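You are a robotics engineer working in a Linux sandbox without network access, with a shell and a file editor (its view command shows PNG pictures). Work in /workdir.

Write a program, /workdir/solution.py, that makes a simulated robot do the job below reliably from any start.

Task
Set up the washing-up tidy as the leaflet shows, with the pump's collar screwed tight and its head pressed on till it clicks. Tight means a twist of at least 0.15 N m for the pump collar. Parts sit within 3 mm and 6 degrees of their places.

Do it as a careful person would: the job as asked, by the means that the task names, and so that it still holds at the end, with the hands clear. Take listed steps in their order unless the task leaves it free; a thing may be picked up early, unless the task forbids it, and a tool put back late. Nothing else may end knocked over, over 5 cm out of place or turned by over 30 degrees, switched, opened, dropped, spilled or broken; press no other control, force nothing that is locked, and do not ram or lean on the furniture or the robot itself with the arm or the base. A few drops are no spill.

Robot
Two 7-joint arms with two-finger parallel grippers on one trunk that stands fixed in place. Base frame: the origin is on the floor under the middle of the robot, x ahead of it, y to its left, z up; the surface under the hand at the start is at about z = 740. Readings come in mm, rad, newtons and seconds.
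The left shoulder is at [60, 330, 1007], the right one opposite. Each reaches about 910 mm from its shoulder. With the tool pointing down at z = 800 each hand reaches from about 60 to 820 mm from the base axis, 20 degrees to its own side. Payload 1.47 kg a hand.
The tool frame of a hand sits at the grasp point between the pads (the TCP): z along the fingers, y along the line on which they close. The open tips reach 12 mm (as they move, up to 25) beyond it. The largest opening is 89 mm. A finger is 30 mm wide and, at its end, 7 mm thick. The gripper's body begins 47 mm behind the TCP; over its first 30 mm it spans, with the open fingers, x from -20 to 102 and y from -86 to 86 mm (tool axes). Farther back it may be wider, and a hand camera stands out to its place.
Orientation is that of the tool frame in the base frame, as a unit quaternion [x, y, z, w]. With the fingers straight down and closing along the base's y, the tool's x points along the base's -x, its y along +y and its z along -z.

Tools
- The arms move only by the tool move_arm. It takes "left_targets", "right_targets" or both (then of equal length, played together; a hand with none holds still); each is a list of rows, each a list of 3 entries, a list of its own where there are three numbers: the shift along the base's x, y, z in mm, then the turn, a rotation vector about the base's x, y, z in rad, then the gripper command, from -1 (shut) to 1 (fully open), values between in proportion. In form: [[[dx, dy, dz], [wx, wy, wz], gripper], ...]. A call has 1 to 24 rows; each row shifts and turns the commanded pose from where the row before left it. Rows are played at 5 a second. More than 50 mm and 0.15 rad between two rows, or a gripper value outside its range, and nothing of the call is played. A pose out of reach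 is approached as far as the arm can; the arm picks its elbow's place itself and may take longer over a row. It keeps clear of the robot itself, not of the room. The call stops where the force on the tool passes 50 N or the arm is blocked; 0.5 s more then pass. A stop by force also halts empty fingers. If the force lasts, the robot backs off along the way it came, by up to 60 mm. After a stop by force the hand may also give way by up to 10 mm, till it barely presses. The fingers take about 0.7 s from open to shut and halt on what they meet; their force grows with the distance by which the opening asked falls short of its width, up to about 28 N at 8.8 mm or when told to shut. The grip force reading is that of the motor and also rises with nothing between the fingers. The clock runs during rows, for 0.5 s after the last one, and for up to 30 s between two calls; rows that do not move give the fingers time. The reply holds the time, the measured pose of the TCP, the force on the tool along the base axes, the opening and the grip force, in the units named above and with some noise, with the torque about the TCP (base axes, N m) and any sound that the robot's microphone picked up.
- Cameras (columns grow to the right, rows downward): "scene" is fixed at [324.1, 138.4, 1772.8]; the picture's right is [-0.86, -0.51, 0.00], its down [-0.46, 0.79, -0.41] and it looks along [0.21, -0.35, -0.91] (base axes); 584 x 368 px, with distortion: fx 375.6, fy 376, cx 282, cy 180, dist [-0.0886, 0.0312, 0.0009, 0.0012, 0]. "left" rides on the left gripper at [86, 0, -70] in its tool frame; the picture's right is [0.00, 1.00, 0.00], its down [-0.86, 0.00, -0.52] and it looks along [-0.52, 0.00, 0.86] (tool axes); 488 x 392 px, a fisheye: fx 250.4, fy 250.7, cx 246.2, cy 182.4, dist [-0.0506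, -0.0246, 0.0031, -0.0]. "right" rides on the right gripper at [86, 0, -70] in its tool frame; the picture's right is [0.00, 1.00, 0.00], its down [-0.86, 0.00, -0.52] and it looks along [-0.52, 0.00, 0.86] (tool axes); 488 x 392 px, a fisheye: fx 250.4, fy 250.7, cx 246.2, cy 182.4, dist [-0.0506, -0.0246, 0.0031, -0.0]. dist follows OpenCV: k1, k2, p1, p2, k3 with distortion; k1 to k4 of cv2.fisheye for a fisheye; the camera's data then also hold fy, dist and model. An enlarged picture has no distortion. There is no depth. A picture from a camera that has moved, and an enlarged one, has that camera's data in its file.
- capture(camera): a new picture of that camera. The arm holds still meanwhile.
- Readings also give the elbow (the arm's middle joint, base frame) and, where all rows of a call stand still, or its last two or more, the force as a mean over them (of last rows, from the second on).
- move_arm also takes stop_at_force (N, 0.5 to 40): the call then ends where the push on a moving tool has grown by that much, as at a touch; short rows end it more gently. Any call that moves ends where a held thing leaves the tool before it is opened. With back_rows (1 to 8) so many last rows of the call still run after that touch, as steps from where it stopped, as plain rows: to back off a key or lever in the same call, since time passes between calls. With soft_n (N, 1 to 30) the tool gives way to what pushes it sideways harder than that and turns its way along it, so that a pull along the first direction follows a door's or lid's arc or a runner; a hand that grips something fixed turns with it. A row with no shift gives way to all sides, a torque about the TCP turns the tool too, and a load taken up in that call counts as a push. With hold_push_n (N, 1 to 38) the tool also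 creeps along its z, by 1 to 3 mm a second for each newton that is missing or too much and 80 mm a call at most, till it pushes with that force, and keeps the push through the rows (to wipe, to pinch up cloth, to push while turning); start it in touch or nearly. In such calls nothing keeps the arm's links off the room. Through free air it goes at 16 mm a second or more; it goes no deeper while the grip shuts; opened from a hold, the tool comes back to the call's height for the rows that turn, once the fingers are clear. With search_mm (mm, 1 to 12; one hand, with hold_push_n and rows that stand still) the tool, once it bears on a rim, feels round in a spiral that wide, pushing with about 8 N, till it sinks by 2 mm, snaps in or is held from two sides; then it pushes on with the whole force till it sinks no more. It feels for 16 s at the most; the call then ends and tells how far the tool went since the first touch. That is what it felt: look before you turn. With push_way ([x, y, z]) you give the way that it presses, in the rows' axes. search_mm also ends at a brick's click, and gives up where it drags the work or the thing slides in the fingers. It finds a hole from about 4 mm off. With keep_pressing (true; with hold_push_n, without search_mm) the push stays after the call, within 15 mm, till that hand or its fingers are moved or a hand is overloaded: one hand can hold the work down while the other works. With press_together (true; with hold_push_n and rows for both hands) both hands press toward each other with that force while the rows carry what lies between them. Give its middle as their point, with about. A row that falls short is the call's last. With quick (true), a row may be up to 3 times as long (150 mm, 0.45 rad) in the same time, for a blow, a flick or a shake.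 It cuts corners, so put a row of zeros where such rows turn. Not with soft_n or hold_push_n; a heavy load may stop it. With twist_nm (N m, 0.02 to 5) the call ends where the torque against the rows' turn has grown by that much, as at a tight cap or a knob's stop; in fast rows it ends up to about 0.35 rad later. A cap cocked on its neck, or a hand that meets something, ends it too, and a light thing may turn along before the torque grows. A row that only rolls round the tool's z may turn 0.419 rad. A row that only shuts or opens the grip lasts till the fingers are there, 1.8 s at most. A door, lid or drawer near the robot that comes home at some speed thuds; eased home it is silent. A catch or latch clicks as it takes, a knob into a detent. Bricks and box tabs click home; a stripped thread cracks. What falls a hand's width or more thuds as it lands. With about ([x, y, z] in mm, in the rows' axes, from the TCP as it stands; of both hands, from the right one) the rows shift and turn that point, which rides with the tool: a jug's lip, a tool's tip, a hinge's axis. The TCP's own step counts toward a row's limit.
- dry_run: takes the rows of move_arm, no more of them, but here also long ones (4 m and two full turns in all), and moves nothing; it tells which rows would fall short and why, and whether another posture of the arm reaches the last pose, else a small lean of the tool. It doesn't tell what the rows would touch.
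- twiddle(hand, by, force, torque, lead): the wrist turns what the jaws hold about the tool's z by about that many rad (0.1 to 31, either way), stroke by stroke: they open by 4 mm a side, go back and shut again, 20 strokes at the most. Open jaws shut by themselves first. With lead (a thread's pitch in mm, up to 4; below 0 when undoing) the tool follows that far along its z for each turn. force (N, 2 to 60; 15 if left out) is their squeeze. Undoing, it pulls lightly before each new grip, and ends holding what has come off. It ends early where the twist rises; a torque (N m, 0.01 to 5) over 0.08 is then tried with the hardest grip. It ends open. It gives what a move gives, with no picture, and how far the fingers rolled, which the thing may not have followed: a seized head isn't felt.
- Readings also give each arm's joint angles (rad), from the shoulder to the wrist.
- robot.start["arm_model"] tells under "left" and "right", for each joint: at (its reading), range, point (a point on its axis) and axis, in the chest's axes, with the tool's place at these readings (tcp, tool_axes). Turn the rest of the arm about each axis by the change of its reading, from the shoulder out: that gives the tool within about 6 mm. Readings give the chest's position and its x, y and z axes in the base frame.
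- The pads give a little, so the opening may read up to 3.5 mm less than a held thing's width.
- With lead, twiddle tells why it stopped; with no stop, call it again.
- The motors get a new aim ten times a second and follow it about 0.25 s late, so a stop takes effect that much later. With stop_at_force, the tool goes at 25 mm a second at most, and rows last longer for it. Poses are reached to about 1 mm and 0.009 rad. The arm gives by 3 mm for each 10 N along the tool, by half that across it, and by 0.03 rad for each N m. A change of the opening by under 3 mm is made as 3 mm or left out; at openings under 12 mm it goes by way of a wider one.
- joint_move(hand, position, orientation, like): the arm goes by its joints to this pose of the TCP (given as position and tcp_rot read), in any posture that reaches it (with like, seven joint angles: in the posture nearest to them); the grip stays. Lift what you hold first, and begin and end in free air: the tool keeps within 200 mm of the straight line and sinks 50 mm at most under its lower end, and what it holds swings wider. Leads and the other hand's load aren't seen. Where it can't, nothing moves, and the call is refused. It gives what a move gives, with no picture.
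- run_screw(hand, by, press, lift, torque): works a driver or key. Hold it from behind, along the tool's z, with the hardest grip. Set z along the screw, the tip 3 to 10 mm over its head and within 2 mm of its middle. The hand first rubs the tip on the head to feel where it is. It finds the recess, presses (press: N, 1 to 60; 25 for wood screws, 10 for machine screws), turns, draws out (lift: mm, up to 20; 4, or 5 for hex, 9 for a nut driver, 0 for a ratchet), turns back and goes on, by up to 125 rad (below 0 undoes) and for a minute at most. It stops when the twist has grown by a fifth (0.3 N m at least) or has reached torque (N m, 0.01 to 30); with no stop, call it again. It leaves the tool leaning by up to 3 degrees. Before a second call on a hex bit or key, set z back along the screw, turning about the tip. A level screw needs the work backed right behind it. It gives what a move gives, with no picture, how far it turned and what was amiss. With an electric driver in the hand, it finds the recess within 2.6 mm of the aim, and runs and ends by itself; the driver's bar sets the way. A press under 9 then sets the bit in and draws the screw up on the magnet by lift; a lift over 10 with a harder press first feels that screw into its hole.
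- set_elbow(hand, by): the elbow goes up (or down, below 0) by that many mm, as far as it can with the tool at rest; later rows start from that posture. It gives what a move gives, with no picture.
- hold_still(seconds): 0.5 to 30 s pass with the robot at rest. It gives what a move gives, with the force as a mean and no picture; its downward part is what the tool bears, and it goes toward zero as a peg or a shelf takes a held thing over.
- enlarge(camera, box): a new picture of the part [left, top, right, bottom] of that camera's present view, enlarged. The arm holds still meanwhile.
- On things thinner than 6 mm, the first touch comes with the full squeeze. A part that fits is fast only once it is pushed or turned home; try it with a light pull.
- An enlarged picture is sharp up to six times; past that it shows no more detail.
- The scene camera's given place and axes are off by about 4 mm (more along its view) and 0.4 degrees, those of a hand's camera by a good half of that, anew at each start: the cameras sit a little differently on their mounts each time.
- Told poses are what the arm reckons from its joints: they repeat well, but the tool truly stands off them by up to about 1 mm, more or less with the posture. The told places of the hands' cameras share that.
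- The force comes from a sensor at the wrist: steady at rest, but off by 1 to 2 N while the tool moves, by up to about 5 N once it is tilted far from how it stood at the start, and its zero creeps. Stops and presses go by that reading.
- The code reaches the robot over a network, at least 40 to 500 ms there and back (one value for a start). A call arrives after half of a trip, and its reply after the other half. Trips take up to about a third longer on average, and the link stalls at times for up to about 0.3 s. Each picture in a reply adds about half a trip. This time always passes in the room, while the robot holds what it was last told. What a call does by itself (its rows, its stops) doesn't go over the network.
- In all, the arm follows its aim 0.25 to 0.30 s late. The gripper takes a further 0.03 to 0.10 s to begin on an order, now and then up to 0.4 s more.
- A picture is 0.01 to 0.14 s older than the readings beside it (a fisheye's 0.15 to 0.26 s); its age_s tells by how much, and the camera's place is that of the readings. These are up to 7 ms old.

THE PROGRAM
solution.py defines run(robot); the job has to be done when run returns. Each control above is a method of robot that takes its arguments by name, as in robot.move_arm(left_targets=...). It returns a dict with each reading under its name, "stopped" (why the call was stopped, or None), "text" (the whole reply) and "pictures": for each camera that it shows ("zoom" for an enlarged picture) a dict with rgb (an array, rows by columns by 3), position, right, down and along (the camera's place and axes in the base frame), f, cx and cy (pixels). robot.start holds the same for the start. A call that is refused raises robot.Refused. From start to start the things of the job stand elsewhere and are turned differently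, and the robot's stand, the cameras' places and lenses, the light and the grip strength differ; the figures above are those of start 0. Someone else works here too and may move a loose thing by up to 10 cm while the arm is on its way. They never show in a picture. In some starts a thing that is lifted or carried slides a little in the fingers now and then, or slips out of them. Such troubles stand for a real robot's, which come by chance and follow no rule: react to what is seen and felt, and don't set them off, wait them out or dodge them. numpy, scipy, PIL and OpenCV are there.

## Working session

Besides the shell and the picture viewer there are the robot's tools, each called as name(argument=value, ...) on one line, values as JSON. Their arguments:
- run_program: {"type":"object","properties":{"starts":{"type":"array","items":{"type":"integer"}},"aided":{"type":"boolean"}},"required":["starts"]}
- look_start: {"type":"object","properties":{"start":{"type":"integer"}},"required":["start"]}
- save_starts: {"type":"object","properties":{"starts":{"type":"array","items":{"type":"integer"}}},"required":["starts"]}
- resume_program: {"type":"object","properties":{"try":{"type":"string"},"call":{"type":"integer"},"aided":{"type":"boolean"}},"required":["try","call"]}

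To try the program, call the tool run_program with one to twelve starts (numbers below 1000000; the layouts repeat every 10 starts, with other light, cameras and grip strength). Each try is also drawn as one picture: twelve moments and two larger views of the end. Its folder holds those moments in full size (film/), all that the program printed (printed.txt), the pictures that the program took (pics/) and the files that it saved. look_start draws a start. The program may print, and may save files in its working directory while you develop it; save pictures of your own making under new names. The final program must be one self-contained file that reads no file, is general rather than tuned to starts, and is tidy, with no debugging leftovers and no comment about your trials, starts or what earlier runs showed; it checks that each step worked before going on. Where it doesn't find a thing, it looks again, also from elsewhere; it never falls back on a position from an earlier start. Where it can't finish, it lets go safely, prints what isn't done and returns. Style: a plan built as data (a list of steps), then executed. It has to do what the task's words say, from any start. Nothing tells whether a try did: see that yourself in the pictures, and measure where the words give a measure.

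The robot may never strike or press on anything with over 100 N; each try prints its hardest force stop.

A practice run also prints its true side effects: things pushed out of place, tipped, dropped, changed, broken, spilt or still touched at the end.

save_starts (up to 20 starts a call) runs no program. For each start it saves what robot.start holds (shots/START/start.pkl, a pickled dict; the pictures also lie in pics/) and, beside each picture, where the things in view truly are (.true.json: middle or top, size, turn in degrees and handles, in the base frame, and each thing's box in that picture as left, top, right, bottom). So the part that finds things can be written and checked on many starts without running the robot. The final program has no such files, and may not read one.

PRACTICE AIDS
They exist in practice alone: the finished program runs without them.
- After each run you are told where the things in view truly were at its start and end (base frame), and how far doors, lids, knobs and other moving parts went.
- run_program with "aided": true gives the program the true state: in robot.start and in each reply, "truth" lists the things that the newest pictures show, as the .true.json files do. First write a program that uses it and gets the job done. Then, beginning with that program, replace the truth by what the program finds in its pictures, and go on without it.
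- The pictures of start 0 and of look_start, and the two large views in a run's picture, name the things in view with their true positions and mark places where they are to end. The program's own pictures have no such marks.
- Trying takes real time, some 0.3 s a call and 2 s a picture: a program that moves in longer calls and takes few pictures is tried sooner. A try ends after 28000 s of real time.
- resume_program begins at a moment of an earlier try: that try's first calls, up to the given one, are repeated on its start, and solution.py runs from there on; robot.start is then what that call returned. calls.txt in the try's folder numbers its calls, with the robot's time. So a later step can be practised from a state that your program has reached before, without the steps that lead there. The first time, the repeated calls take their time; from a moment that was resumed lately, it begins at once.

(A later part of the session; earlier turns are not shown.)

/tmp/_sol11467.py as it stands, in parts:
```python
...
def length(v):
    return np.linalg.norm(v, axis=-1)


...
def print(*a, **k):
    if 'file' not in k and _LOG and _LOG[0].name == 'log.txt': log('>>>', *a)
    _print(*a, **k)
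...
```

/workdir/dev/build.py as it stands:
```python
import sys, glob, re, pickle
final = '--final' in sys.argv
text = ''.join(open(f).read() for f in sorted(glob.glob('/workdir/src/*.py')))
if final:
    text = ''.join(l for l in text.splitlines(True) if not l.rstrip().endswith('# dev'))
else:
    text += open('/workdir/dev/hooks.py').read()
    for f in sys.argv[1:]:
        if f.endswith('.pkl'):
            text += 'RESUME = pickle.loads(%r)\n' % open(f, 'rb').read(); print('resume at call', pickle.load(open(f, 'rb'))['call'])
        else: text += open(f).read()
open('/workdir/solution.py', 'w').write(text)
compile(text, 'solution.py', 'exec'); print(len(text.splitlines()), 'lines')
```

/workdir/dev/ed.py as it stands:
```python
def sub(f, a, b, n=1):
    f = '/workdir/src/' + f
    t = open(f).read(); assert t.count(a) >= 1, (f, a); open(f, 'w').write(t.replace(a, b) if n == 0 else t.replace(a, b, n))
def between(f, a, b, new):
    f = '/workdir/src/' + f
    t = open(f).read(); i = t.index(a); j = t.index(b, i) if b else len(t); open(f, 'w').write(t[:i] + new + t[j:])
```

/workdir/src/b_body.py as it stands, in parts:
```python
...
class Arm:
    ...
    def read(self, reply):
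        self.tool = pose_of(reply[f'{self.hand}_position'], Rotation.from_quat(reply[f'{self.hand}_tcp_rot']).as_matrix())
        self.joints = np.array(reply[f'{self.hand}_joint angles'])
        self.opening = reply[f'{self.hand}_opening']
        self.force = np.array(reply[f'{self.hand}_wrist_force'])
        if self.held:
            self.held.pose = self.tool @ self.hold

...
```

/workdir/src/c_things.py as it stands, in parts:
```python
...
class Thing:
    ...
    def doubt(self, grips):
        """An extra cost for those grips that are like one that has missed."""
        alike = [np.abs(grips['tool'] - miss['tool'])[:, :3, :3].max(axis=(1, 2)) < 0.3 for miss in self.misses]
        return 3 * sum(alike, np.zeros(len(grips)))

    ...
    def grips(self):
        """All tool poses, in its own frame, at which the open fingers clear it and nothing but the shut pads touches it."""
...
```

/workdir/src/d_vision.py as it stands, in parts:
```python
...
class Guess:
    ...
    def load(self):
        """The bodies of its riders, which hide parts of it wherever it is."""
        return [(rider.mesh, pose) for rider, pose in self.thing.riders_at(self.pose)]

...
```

```bash
cd /workdir && cat src/f_room.py && python3 -c "
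from PIL import Image
a=[Image.open('runs/055_start131/fits/%03d.jpg'%n) for n in (61,62)]
im=Image.new('RGB',(976,976)); im.paste(a[0],(0,0)); im.paste(a[1],(0,488)); im.save('/tmp/r.png')"
```

```text
# ---------------------------------------------------------------- keeping clear, and choosing paths and grips

FAR = 40.0                                  # gaps wider than this are all alike
BERTH = 30.0                                # the gap that an arm on its way keeps where it can
BENCH_FRONT = 270.0                         # nothing stands nearer to the robot than this
HOVER = 9.0                                 # a part is lined up this high over the rim of its seat
FUNNEL = np.array([(0, 0, 20, 20), (0, 0, 55, 45), (0, 0, 130, 80)])    # balls that fill the space a hand needs over a part
LEAVE = 4.0                                 # a part may be let go this high over the board
DETOUR = 6.0                                # the cost of setting a part down to take it anew


class Room:
    """What an arm has to keep clear of: the bench, its walls, the things on it and the other arm."""

    def __init__(self, things, other_arm, floor, walls):
        self.floor, self.walls = floor, walls
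        self.points = np.vstack([carry(thing.pose, thing.skin) for thing in things] + [np.zeros((1, 3))])
        self.top = self.points[:, 2].max()
        self.tree, self.coarse_tree = (cKDTree(self.points[::step], 32, False, balanced_tree=False) for step in (1, 6))
        self.other_arm = other_arm[other_arm[:, 3] > 5]
        self.other_tree = cKDTree(self.other_arm[:, :3])

    def clearance(self, balls, enough=12):
        """The narrowest gap that each set of balls leaves; small balls that leave `enough` count as far from the things."""
        centres, radii = balls[..., :3], balls[..., 3]
        gaps = np.minimum(centres[..., 2] - np.where(centres[..., 0] > BENCH_FRONT, self.floor, TABLE) - radii, FAR)
        for radius in np.unique(radii[:1]):
            low = (radii == radius) & (centres[..., 2] < self.top + radius + FAR)
            tree, reach = (self.coarse_tree, FAR) if radius > 12 else (self.tree, enough)
            gaps[low] = np.minimum(gaps[low], tree.query(centres[low], eps=0.05, distance_upper_bound=radius + reach)[0] - radius)
        big = radii > 5
        to_walls = np.minimum(self.walls[0] - centres[big][:, 0], centres[big][:, 1] - self.walls[1]) - radii[big]
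        gaps[big] = np.minimum(gaps[big], np.minimum(to_walls, self.to_other_arm(balls[big]) - 15))
        return gaps.min(axis=-1)

    def to_other_arm(self, balls):
        apart, nearest = self.other_tree.query(balls[..., :3])
        return apart - self.other_arm[nearest, 3] - balls[..., 3]

    def in_sight(self, eyes, points):
        """For each eye, the share of the points that it sees."""
        rays = eyes[:, None] - points
        steps = points[:, None] + unit(rays)[:, :, None] * np.arange(10, 200, 6)[:, None]
        blocked = (self.tree.query(steps, distance_upper_bound=4)[0] < 4).any(axis=2)
        return 1 - (blocked | [screened(eye, points, self.other_arm) for eye in eyes]).mean(axis=1)

    def rise(self, thing, pose):
        """How far the thing has to be lifted to come free of its neighbours."""
        heights = np.arange(25, 150, 10)
        gaps = self.clearance(moved_balls(shifted(pose, np.outer(heights, Z)), thing.balls))
        return heights[np.argmax(np.minimum(gaps, 8) - heights / 40)]


def strides(a, b):
    """How far apart postures are, in steps of about 2 cm of the arm's sweep."""
    return np.abs(a - b) @ [36, 36, 24, 24, 14, 14, 7]


def waypoints(arm, ends, count):
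    """Postures through which a route may lead: drawn back from its ends, or strewn between them and the parked one."""
    seeds = ends.repeat(count, axis=0)
    tools = backed(arm.tools(seeds), CHANCE.uniform(-10, 80, len(seeds)))
    drawn, valid = arm.solve(shifted(tools, CHANCE.normal(60 * Z, (25, 25, 40), (len(seeds), 3))), seeds)
    strewn = CHANCE.dirichlet((0.6, 0.6, 0.6), 4 * count) @ [*ends, np.append(PARKED[:6], ends[:, 6].mean())]
    strewn = np.clip(strewn + CHANCE.normal(0, (0.2, 0.25, 0, 0.2, 0.3, 0.25, 0.3), strewn.shape), LOWEST, HIGHEST)
    return np.vstack([drawn[valid], strewn[strain(strewn) < 4]])


def find_route(arm, room, goal, count=14):
    """Postures that lead the arm to `goal` through free air, or None; more waypoints are drawn where a few don't do."""
    ends = np.array([arm.joints, goal])
    end_gaps = room.clearance(arm.balls(ends), BERTH)

    def crowding(postures):
        """For each posture, the cost of passing there; near the ends it need not be much freer than they are."""
        gaps, far = room.clearance(arm.balls(postures), BERTH), strides(postures[:, None], ends)
        wanted, least = (np.minimum((end_gaps + gain * far).min(axis=1), most) for gain, most in ((4, BERTH), (0.8, 14)))
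        return np.where(gaps < np.maximum(least - 3, min(1, end_gaps[0] - 1)), np.inf, np.maximum(wanted - gaps, 0) ** 2 / 100)

    if crowding(np.linspace(*ends, int(strides(*ends)) + 3)).sum() < 1:
        return [goal]
    stops = waypoints(arm, ends, count)
    stops = np.vstack([ends, stops[crowding(stops) < 0.3]])
    lengths, tight = strides(stops[:, None], stops), np.maximum(BERTH - room.clearance(arm.balls(stops), BERTH), 0)
    costs, walked, route = 1 + lengths / 60 * (1 + (tight[:, None] + tight) / 4), set(), None
    for _ in range(5 * count):
        before, path = dijkstra(costs, indices=1, return_predecessors=True)[1], [0]
        while path[-1] != 1 and before[0] >= 0:
            path.append(before[path[-1]])
        legs = [leg for leg in itertools.pairwise(path) if leg not in walked]
        for a, b in legs:
            costs[a, b] = costs[b, a] = costs[a, b] + crowding(np.linspace(stops[a], stops[b], int(lengths[a, b]) + 3)).sum()
        walked.update(legs)
        total = sum(costs[leg] for leg in itertools.pairwise(path))
        if 0 < total < (route[0] if route else np.inf):
            route = total, list(stops[path[1:]])
        if not legs:
            break
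    return route[1] if route else find_route(arm, room, goal, 3 * count) if count < 40 and end_gaps[1] > 1 else None


def short_legs(arm, start, end, bow=6.0):
    """Postures from `start` on to `end`, between which no part of the arm or its load goes farther than `bow` off a straight line."""
    first, middle, last = arm.balls(np.linspace(start, end, 3))[..., :3]
    return np.linspace(start, end, int(np.sqrt(length(middle - (first + last) / 2).max() / bow)) + 2)[1:]


def over_bench(tools, widths):
    """Which of these tool poses point down or level, and keep the hand off the bench."""
    able = tools[:, 2, 2] < 0.1
    for width in np.unique(widths):
        which, balls = able & (widths == width), hand_balls(round(width))
        able[which] = (tools[which, 2, :3] @ balls[:, :3].T - balls[:, 3]).min(axis=1) + tools[which, 2, 3] > TABLE + 1
    return able


def rate_grips(arm, room, poses, grips, rise):
    """The cost of reaching in to each grip at each pose and of rising from there; inf where it can't be done."""
    tools = poses @ grips['tool']
    costs, able = np.full(len(tools), np.inf), over_bench(tools, grips['width'])
    for width in np.unique(grips['width'][able]):
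        wide, shut, live = hand_balls(gap_for(width)), hand_balls(round(width)), able & (grips['width'] == width)
        at, away, above = tools[live], withdrawn(tools[live], grips['stand_off'][live]), shifted(tools[live], rise * Z)
        joints, valid = arm.solve(at)
        ends = [arm.solve(end, joints) for end in (away, above)]
        for end_joints, end_valid in ends:
            valid &= end_valid & (np.abs(end_joints - joints).max(axis=1) < 0.9)
        gaps = np.where(valid, FAR, -FAR)
        sweeps = [(wide, at), (shut, at), (wide, (2 * at + away) / 3), (wide, (at + 2 * away) / 3), (wide, away),
                  (shut, (2 * at + above) / 3), (shut, (at + 2 * above) / 3), (shut, above)]
        for balls, stations in sweeps:
            free = gaps > 0.8
            gaps[free] = np.minimum(gaps[free], room.clearance(moved_balls(stations[free], balls)))
        for posture in (joints, ends[0][0]) if (gaps > 0.8).any() else ():
            free = gaps > 0.8
            gaps[free] = np.minimum(gaps[free], room.clearance(arm.limb_balls(posture[free])))
        awkward = np.max([strain(posture) for posture in (joints, ends[0][0], ends[1][0])], axis=0)
        lean = angle_between(at[:, :3, 2], -Z) / (35 * DEG)
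        costs[live] = np.where(gaps > 0.8, lean ** 2 + awkward + (np.maximum(7 - gaps, 0) / 3.5) ** 2, np.inf)
    return costs


def best_turns(arm, room, poses, sides, grips, rise):
    """For each pose and grip: the least cost over a thing's equal sides, and the pose, so turned, that has it."""
    variants = np.broadcast_to(np.array(poses)[:, None, None] @ spins(sides), (len(poses), len(grips), sides, 4, 4))
    each = np.broadcast_to(grips[None, :, None], variants.shape[:3])
    costs = rate_grips(arm, room, variants.reshape(-1, 4, 4), each.ravel(), rise).reshape(variants.shape[:3])
    return costs.min(axis=2), np.take_along_axis(variants, costs.argmin(axis=2)[..., None, None, None], axis=2)[:, :, 0]


def rate_pose(pose, sides, rise, arm, room, grips):
    """For each grip: the cost of taking or leaving a thing in a pose, and that pose, turned so that the grip suits."""
    (costs,), (poses,) = best_turns(arm, room, [pose], sides, grips, rise)
    return costs, poses


def rate_seating(seat, arm, room, grips):
    costs, ends = rate_pose(seat.pose, seat.part.sides, seat.depth + HOVER + 15, arm, room, grips)
    lean = angle_between(grips['tool'][:, :3, 2], -Z) / (35 * DEG)
    return costs + seat.from_above * lean ** 2 + seat.push * np.maximum(grips['flaw'] - 2, 0), ends


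def stopovers(room, thing, board):
    """For each way of resting that is nearly as upright as the thing is now, or more so: poses just over free spots of the board."""
    spots = carry(board.pose, [(x, y, 10 + LEAVE) for x in range(-230, 231, 20) for y in range(-90, 91, 20)])
    taken = room.points[room.points[:, 2] > spots[0, 2], :2]
    freedom = np.minimum(cKDTree(taken).query(spots[:, :2])[0], 110) - length(spots - thing.middle) / 20
    best = spots[np.argmax(freedom)]
    second = spots[np.argmax(np.where(length(spots - best) > 200, freedom, -np.inf))]
    for rest in [rest for rest in thing.rests if thing.pose[2, 2] - 0.75 < rest[2, 2] < thing.pose[2, 2] + 1.5] or thing.rests:
        turns = spins(8 if abs(rest[2, 2]) < 0.9 else max(8 // thing.sides, 1)) @ turned(0.3 * thing.stopovers * Z)
        yield np.concatenate([pose_of(spot) @ turns @ rest for spot in (best, second)])


@dataclass
class Move:
    """How to take a thing and where to put it."""
    cost: float = np.inf
    arm: Arm = None
    grip: np.void = None
    start: np.ndarray = None    # the thing's pose now, turned so that the grip suits
    end: np.ndarray = None
    kind: str = None            # 'seat', 'set down' or 'drag'


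def ways_to_take(rooms, thing, grips, sides):
    """For each arm that can take the thing, or holds it: its room, its grips, their costs and the poses that suit them."""
    holder = next((arm for arm in rooms if arm.held is thing), None)
    if holder:
        grip = thing.grip(inv(holder.hold), holder.grip['width'], holder.grip['flaw'])
        yield holder, rooms[holder], grip, np.zeros(1), thing.pose[None]
        return
    for arm, room in rooms.items():
        costs, starts = rate_pose(thing.pose, sides, room.rise(thing, thing.pose), arm, room, grips)
        costs = costs + grips['flaw'] + thing.doubt(grips)
        best = np.argsort(costs)[:np.isfinite(costs).sum()]
        if len(best):
            yield arm, room, grips[best], costs[best], starts[best]


def better_move(best, takes, rate, extra, kind):
    """The cheapest of `best` and the moves that begin with one of the takes and end as `rate` tells, at an extra cost."""
    for arm, room, grips, costs, starts in takes:
        for first in range(0, len(grips), 30):
            if extra + costs[first] < best.cost:
                ends = zip(*rate(arm, room, grips[first:first + 30]))
                moves = [Move(extra + costs[i] + more, arm, grips[i], starts[i], end, kind) for i, (more, end) in enumerate(ends, first)]
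                best = min([best] + moves, key=attrgetter('cost'))
    return best


def onward_costs(rooms, seat, places):
    """For places with one way of resting: the cost of seating the part from there; a guess where that takes a further stopover."""
    thing, onward, places = seat.part, 55 + 20 * (1 - places[:, 2, 2]), shifted(places, -(LEAVE + 1) * Z)
    grips = thing.grips[over_bench(places[0] @ thing.grips['tool'], thing.grips['width'])]
    grips = grips[np.argsort(grips['flaw'] + 3 * grips['tool'][:, 2, 2])[:max(400 // thing.sides, 24)]]
    for arm, room in rooms.items():
        costs = rate_seating(seat, arm, room, grips)[0] + grips['flaw']
        best = np.argsort(costs)[:24]
        onward = np.minimum(onward, (best_turns(arm, room, places, thing.sides, grips[best], 25)[0] + costs[best]).min(axis=1))
    return onward


def plan_move(rooms, seat, board, direct=True):
    """The best move of a part to its seat, if it may go there directly, or else to a stopover from where it gets there."""
    thing = seat.part
    takes = list(ways_to_take(rooms, thing, thing.grips, thing.sides))
    best = better_move(Move(), takes, partial(rate_seating, seat), 0, 'seat') if direct else Move()
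    if takes and best.cost > DETOUR + 4:
        options = [option for places in stopovers(takes[0][1], thing, board) for option in zip(onward_costs(rooms, seat, places), places)]
        for onward, place in sorted(options, key=itemgetter(0)):
            best = better_move(best, takes, partial(rate_pose, place, thing.sides, 25), DETOUR + onward, 'set down')
    return best


def rate_dragging(thing, shift, arm, room, grips):
    costs = [rate_grips(arm, room, shifted(thing.pose, share * shift), grips, 25) for share in (1 / 3, 2 / 3, 1)]
    return np.max(costs, axis=0), [shifted(thing.pose, shift)] * len(grips)


def touches(thing, count=1500):
    """Tool poses, drawn by chance, in which the shut finger tips rest on a thing's top; the nearer its middle, the better."""
    skin = carry(thing.pose, thing.skin)
    flaws = 0.6 * length(skin - skin.mean(axis=0)) - skin[:, 2]
    spots = CHANCE.choice(np.flatnonzero(flaws < flaws.min() + 10), count)
    leans, rolls = CHANCE.normal(0, 30 * DEG, (count, 3)) * (1, 1, 0), CHANCE.uniform(0, 2 * np.pi, (count, 1)) * Z
    tools = pose_of(skin[spots]) @ turned(leans) @ turned(rolls) @ turned(np.pi * X)
    tools = inv(thing.pose) @ tools @ pose_of(np.clip(10 * tools[:, 2, :3], -1, 1) * (14, 6, tip_length(0)))
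    return np.concatenate([thing.grip(tool, 0, flaw) for tool, flaw in zip(tools, (flaws[spots] - flaws.min()) / 2)
                           if thing.gap_to(tool, 0) > -2.5])


def plan_drag(rooms, thing):
    """The best way to draw a thing out of a tight spot, with the shut finger tips pressed on its top."""
    takes, room, best = list(ways_to_take(rooms, thing, touches(thing), 1)), next(iter(rooms.values())), Move()
    top = np.append(thing.middle[:2], carry(thing.pose, thing.feet)[:, 2].max())
    shifts = np.vstack([np.multiply(reach, fan(X, Z, 16)) for reach in (30, 60, 100)])
    crowding = sum(FAR - room.clearance(moved_balls(pose_of(top + shifts), ball[None])) for ball in FUNNEL) / 4
    for cost, shift in sorted(zip(crowding + length(shifts) / 40, shifts), key=itemgetter(0)):
        gaps = room.clearance(moved_balls(shifted(thing.pose, np.linspace(0, shift, 14) + 7 * Z), thing.balls))
        if gaps.min() > min(gaps[0], 2) - 1.5:
            best = better_move(best, takes, partial(rate_dragging, thing, shift), cost, 'drag')
    return best


def plan_view(arm, room, screens, points, unlike, distances, steepness):
    """Postures, the best first, from which the arm's camera sees the points well, from another side than the eyes in `unlike`."""
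    middle = points.mean(axis=0)
    ways = np.array([rot(turn * Z) @ rot(-slope * DEG * Y) @ X for slope in (28, 42, 56, 70, 82) for turn in np.arange(16) * np.pi / 8])
    eyes = np.vstack([middle + distance * ways for distance in distances])
    aims = unit(middle - eyes)
    level = unit(np.cross(aims, Z))
    cameras = pose_of(eyes, np.stack([level, np.cross(aims, level), aims], axis=2))[:, None] @ spins(8) @ turned(-10 * DEG * X)
    joints, valid = arm.solve(cameras.reshape(-1, 4, 4) @ inv(CAMERA))
    joints, eyes, valid = np.vstack([joints, arm.joints]), np.vstack([eyes, (arm.tool @ CAMERA)[:3, 3]]), np.append(valid, True)
    merits = 8 * (1 - screens.in_sight(eyes, points)) + length(eyes - middle) / 200 + (unit(eyes - middle)[:, 2] - steepness) ** 2 * 12
    thinness = np.linalg.inv(np.cov(points.T) + 4 * np.eye(3))
    face_on = np.sqrt((unit(eyes - middle) @ thinness * unit(eyes - middle)).sum(axis=1) / np.linalg.eigvalsh(thinness)[-1])
    merits += (np.maximum(0.45 - face_on, 0) / 0.15) ** 2
    for eye in unlike:
        merits += (np.maximum(60 * DEG - angle_between(eyes - middle, eye - middle), 0) / (22 * DEG)) ** 2
    seen = carry(inv(arm.tool @ CAMERA), points)
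    valid[-1] = (angle_between(seen, unit((0, -0.3, 1))) < 30 * DEG).all()
    costs = np.append(merits[:-1].repeat(8) + 0.8, merits[-1]) + strain(joints) + np.abs(joints - arm.joints).max(axis=1) / 4
    best = [i for i in np.argsort(np.where(valid, costs, np.inf))[:150] if valid[i]]
    balls = arm.balls(joints[best])
    costs = (costs[best] + (np.maximum(FAR - room.clearance(balls), 0) / 6) ** 2
             + (np.maximum(120 - room.to_other_arm(balls).min(axis=1), 0) / 40) ** 2)
    return [joints[best[i]] for i in np.argsort(costs)[:4] if costs[i] < 30]
```

View /tmp/r.png

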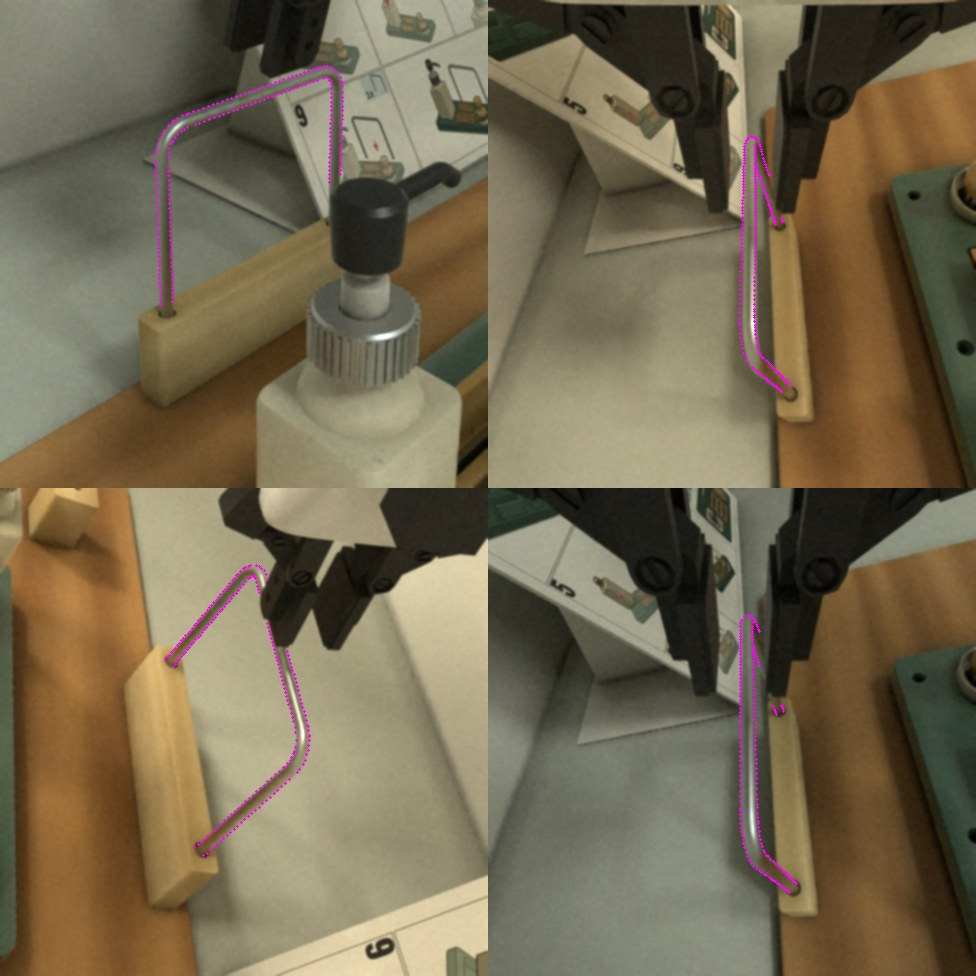

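```bash
cd /workdir && python3 - <<'E'
from PIL import Image, ImageDraw
import json
ns=[208,209,218,219,225,226,240,243,247,248,252,253,261,262,275,276,280,281,288,289]
im=Image.new('RGB',(5*300,4*300))
for i,n in enumerate(ns):
    a=Image.open('runs/054_start135/pics/%03d_zoom.png'%n).convert('RGB').resize((300,300))
    import numpy as np
    j=json.load(open('runs/054_start135/pics/%03d_zoom.json'%n))
    up=-np.array([j['right'][2], j['down'][2]])
    k=int(round(np.arctan2(up[0],up[1])/(np.pi/2)))%4
    a=Image.fromarray(np.ascontiguousarray(np.rot90(np.clip(np.array(a)*1.3,0,255).astype('u1'),-k)))
    ImageDraw.Draw(a).text((4,4),str(n),fill=(255,255,0))
    im.paste(a,((i%5)*300,(i//5)*300))
im.save('/tmp/f.png')
E
grep -n 'flask' runs/055_start135/log.txt | cut -c1-220 | head -14
```

```text
15:  seek flask [([639.0, 86.0, 808.0], 0.37), ([812.0, -548.0, 786.0], 0.22), ([834.0, -60.0, 767.0], 0.22)]
16:   [8] flask mid [638.2  87.5 809.9] tilt 0.4 yaw 113.1 score 0.65 C 0.57 [0.66 0.65] share [1. 1.] moved -1.0 {t0 s0.62 C0.53 g388 c0.91 | t0 s0.63 C0.53 g398 c0.94}
66:STEP 4 stand the flask in the square pocket call 195 t 345.6 cpu 79
67:  move flask left cost 0.0 w 52 flaw 0.0 seat | tilt 0 az 59 cam 23 -> tilt 0 az 0 cam -1 at [613.  -8. 759.] up [0. 0. 1.]
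68:   [32] flask mid [637.5  87.  810.7] tilt 0.6 yaw -157.3 score 0.62 C 0.57 [0.69 0.56] share [1.   0.94] moved 1.2 {t1 s0.61 C0.59 g366 c0.84 | t1 s0.61 C0.59 g366 c0.84 | t90 s0.28 C0.19 g37 c0.93 | t120 s0.25 C0.17
70:   [33] flask mid [637.1  85.8 835.8] tilt 0.6 yaw -158.5 score 0.55 C 0.52 [0.62 0.48] share [0.91 0.8 ] moved 1.3 
71:  move flask left cost 0.0 w 52 flaw 0.0 seat | tilt 1 az 47 cam 23 -> tilt 0 az 136 cam 91 at [613.  -8. 759.] up [0. 0. 1.]
72:   [34] flask mid [613.6  -7.6 843.2] tilt 0.3 yaw -89.5 score 0.55 C 0.45 [0.57 0.55] share [0.92 0.9 ] moved 0.6 
76:   [36] flask mid [611.1  -8.3 820.8] tilt 0.4 yaw -90.6 score 0.59 C 0.48 [0.53 0.66] share [0.88 0.89] moved 0.6 
79:STEP 5 hang the pump barrel in the flask call 228 t 402.2 cpu 89
86:   [41] flask mid [610.   -7.6 819.7] tilt 0.2 yaw -90.4 score 0.53 C 0.39 [0.51 0.56] share [0.59 0.88] moved 1.6 
90:   [43] flask mid [609.7  -7.5 820.6] tilt 0.2 yaw -90.7 score 0.62 C 0.63 [0.61 0.67] share [0.68 0.69] moved 0.9 
173:   [77] flask mid [612.3  -9.5 818.7] tilt 0.2 yaw -92.5 score 0.60 C 0.33 [0.58 0.68] share [0.56 0.34] moved 3.4 
181:   final flask [ 0.1  1.   0.6 -0.2  0.1  1.8] True False
```

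View /tmp/f.png

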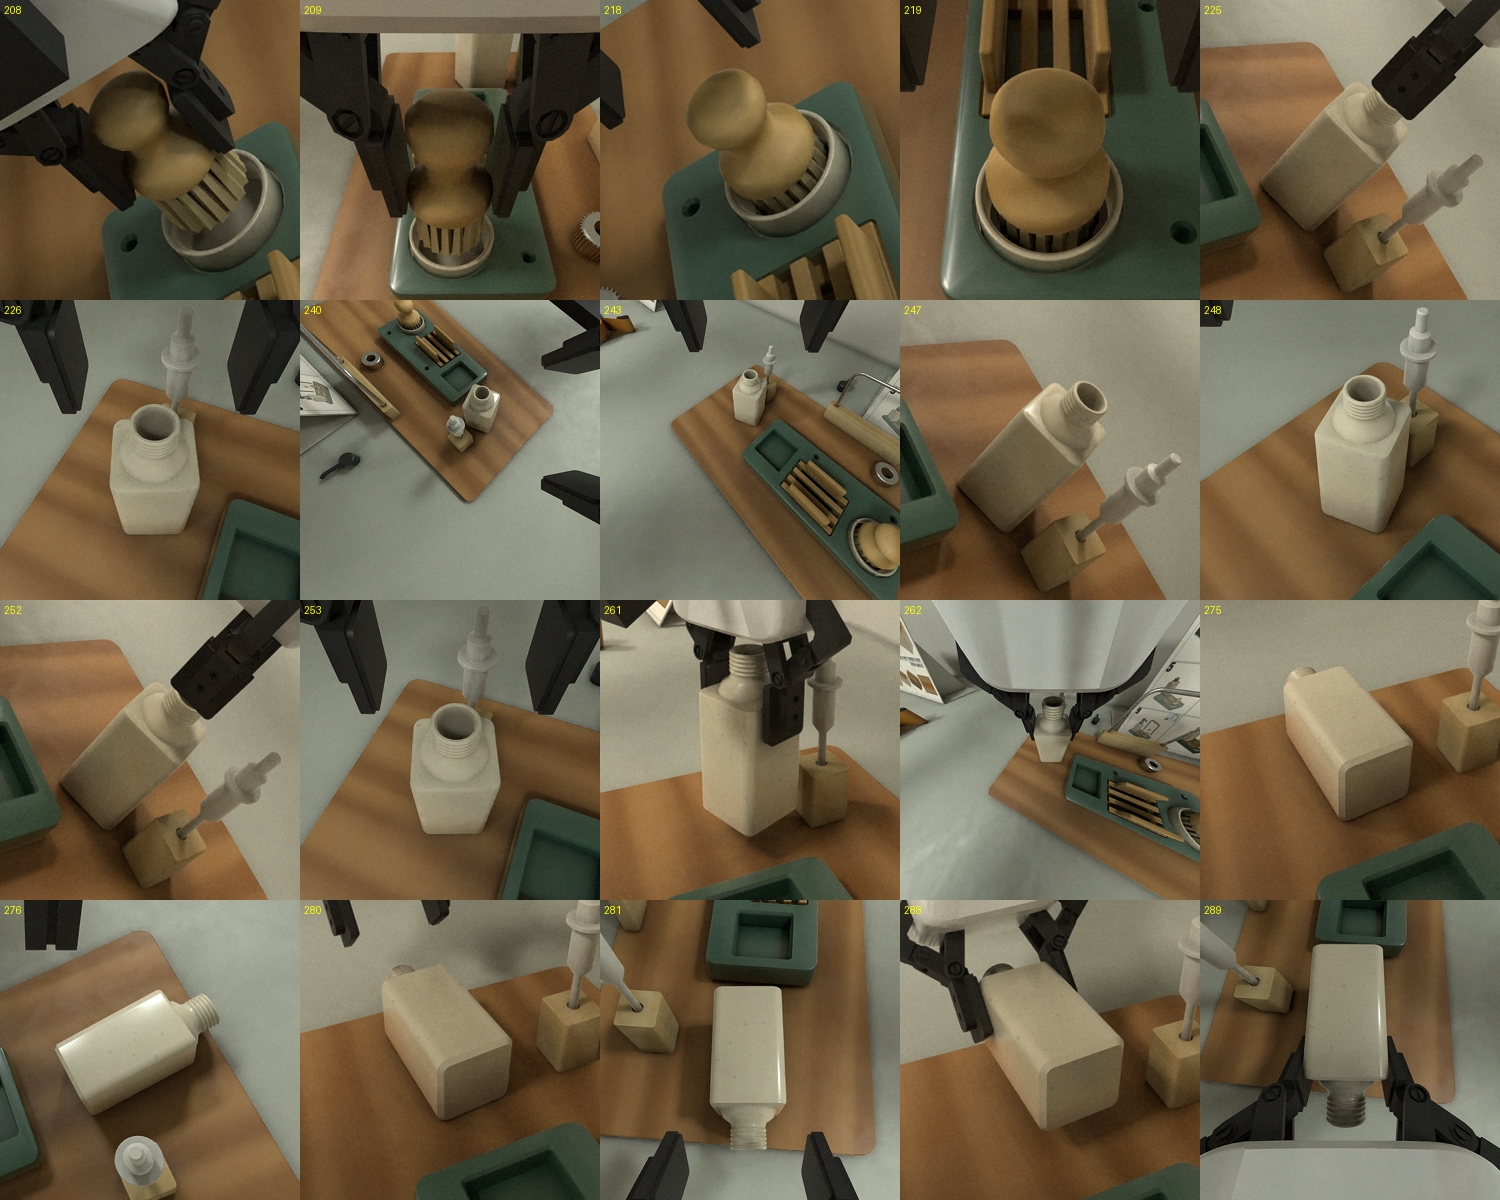

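```bash
cd /workdir && python3 - <<'E'
exec(open('dev/ed.py').read())
sub('f_room.py', """        costs = costs + grips['flaw'] + thing.doubt(grips)
""", """        elsewhere = length(arm.tool[:3, 3] - thing.middle) > thing.mesh.radius + 80
        costs = costs + grips['flaw'] + thing.doubt(grips) + 0.5 * elsewhere
""")
E
cat > dev/sheet.py <<'E'
import sys, json, numpy as np
from PIL import Image, ImageDraw
run, ns = sys.argv[1], list(map(int, sys.argv[2:]))
W = 4; S = 330
im = Image.new('RGB', (W*S, -(-len(ns)//W)*S))
for i, n in enumerate(ns):
    a = Image.open(f'{run}/pics/{n:03d}_zoom.png').convert('RGB').resize((S, S))
    j = json.load(open(f'{run}/pics/{n:03d}_zoom.json'))
    up = -np.array([j['right'][2], j['down'][2]])
    k = int(round(np.arctan2(up[0], up[1])/(np.pi/2))) % 4
    a = Image.fromarray(np.ascontiguousarray(np.rot90(np.clip(np.array(a)*1.3, 0, 255).astype('u1'), -k)))
    ImageDraw.Draw(a).text((4, 4), str(n), fill=(255, 255, 0))
    im.paste(a, ((i % W)*S, (i//W)*S))
im.save('/tmp/f.png')
E
python3 - <<'E'
import os
calls=[l.split() for l in open('/workdir/runs/054_start131/calls.txt')]
en=[int(c[0]) for c in calls if c[3]=='enlarge']
pics=sorted(int(f[:3]) for f in os.listdir('/workdir/runs/054_start131/pics') if f.endswith('zoom.png'))
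print(len(en),len(pics)); print([(a,b) for a,b in zip(en,pics) if 150<a<225])
E
```

```text
128 128
[(151, 181), (157, 188), (158, 189), (164, 196), (165, 197), (174, 206), (175, 207), (186, 220), (189, 223), (192, 226), (193, 227), (199, 234), (200, 235), (206, 241), (207, 242), (216, 252), (217, 253)]
```

```bash
cd /workdir && python3 dev/sheet.py runs/054_start131 188 189 196 197 206 207 220 223 226 227 252 253
```

```text
(no output)
```

View /tmp/f.png

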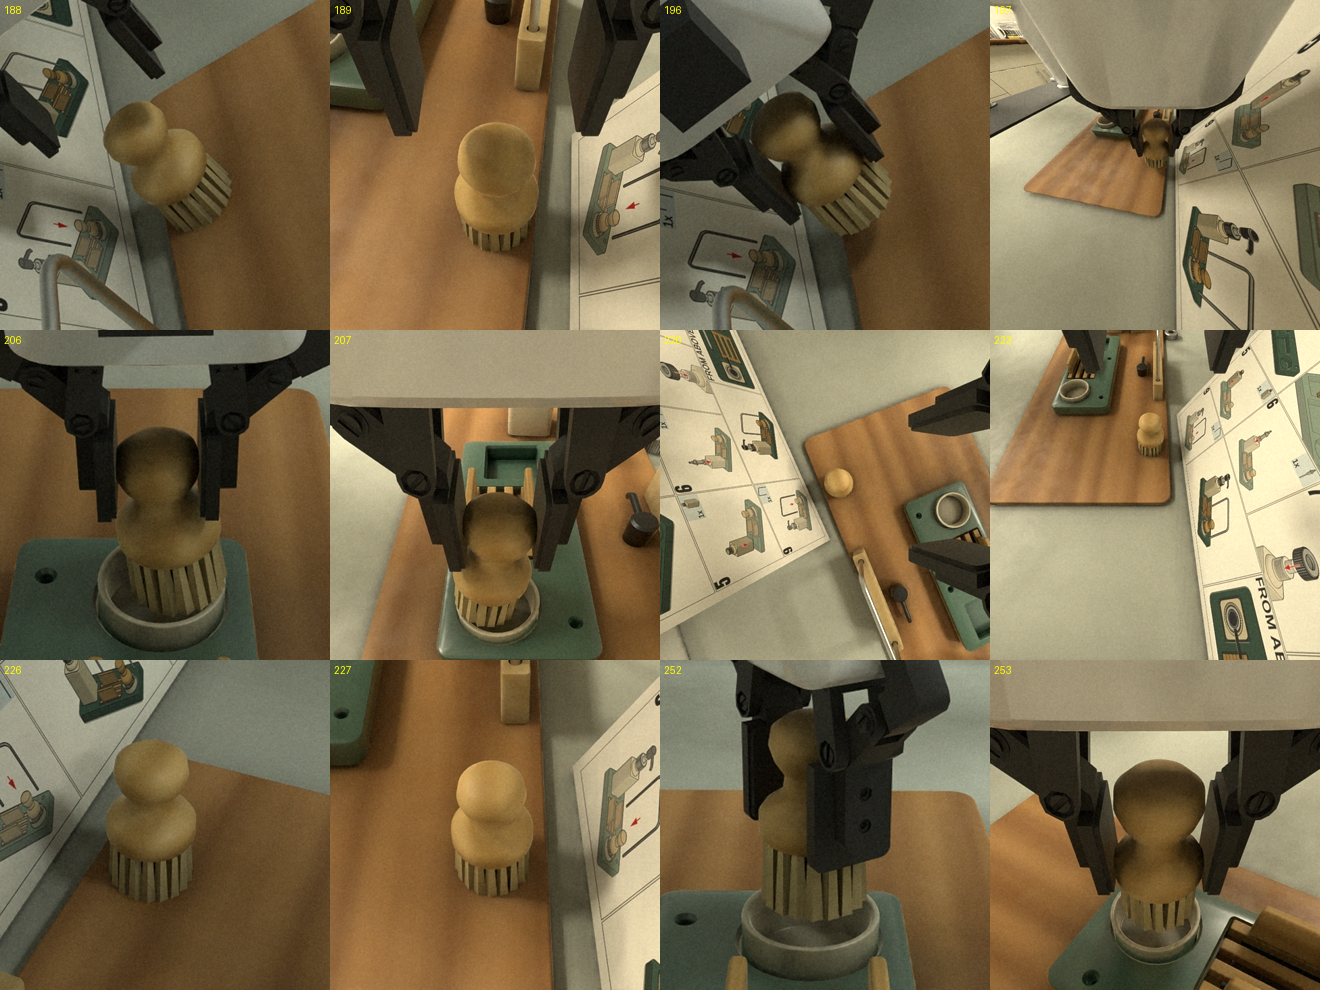

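```bash
cd /workdir && python3 dev/build.py && export OMP_NUM_THREADS=1 OPENBLAS_NUM_THREADS=1 && timeout 500 python3 dev/sim.py 0 0 0 3 | tail -12
```

```text
2304 lines
0 OK   34s {'route s': 2.6, 'calls': 201, 'joint moves': 97} []
1 OK   42s {'route s': 3.8, 'calls': 218, 'joint moves': 104} []
2 OK   35s {'route s': 4.5, 'calls': 204, 'joint moves': 100, 'tight': [(17, ''), (19, 'L')]} []
```

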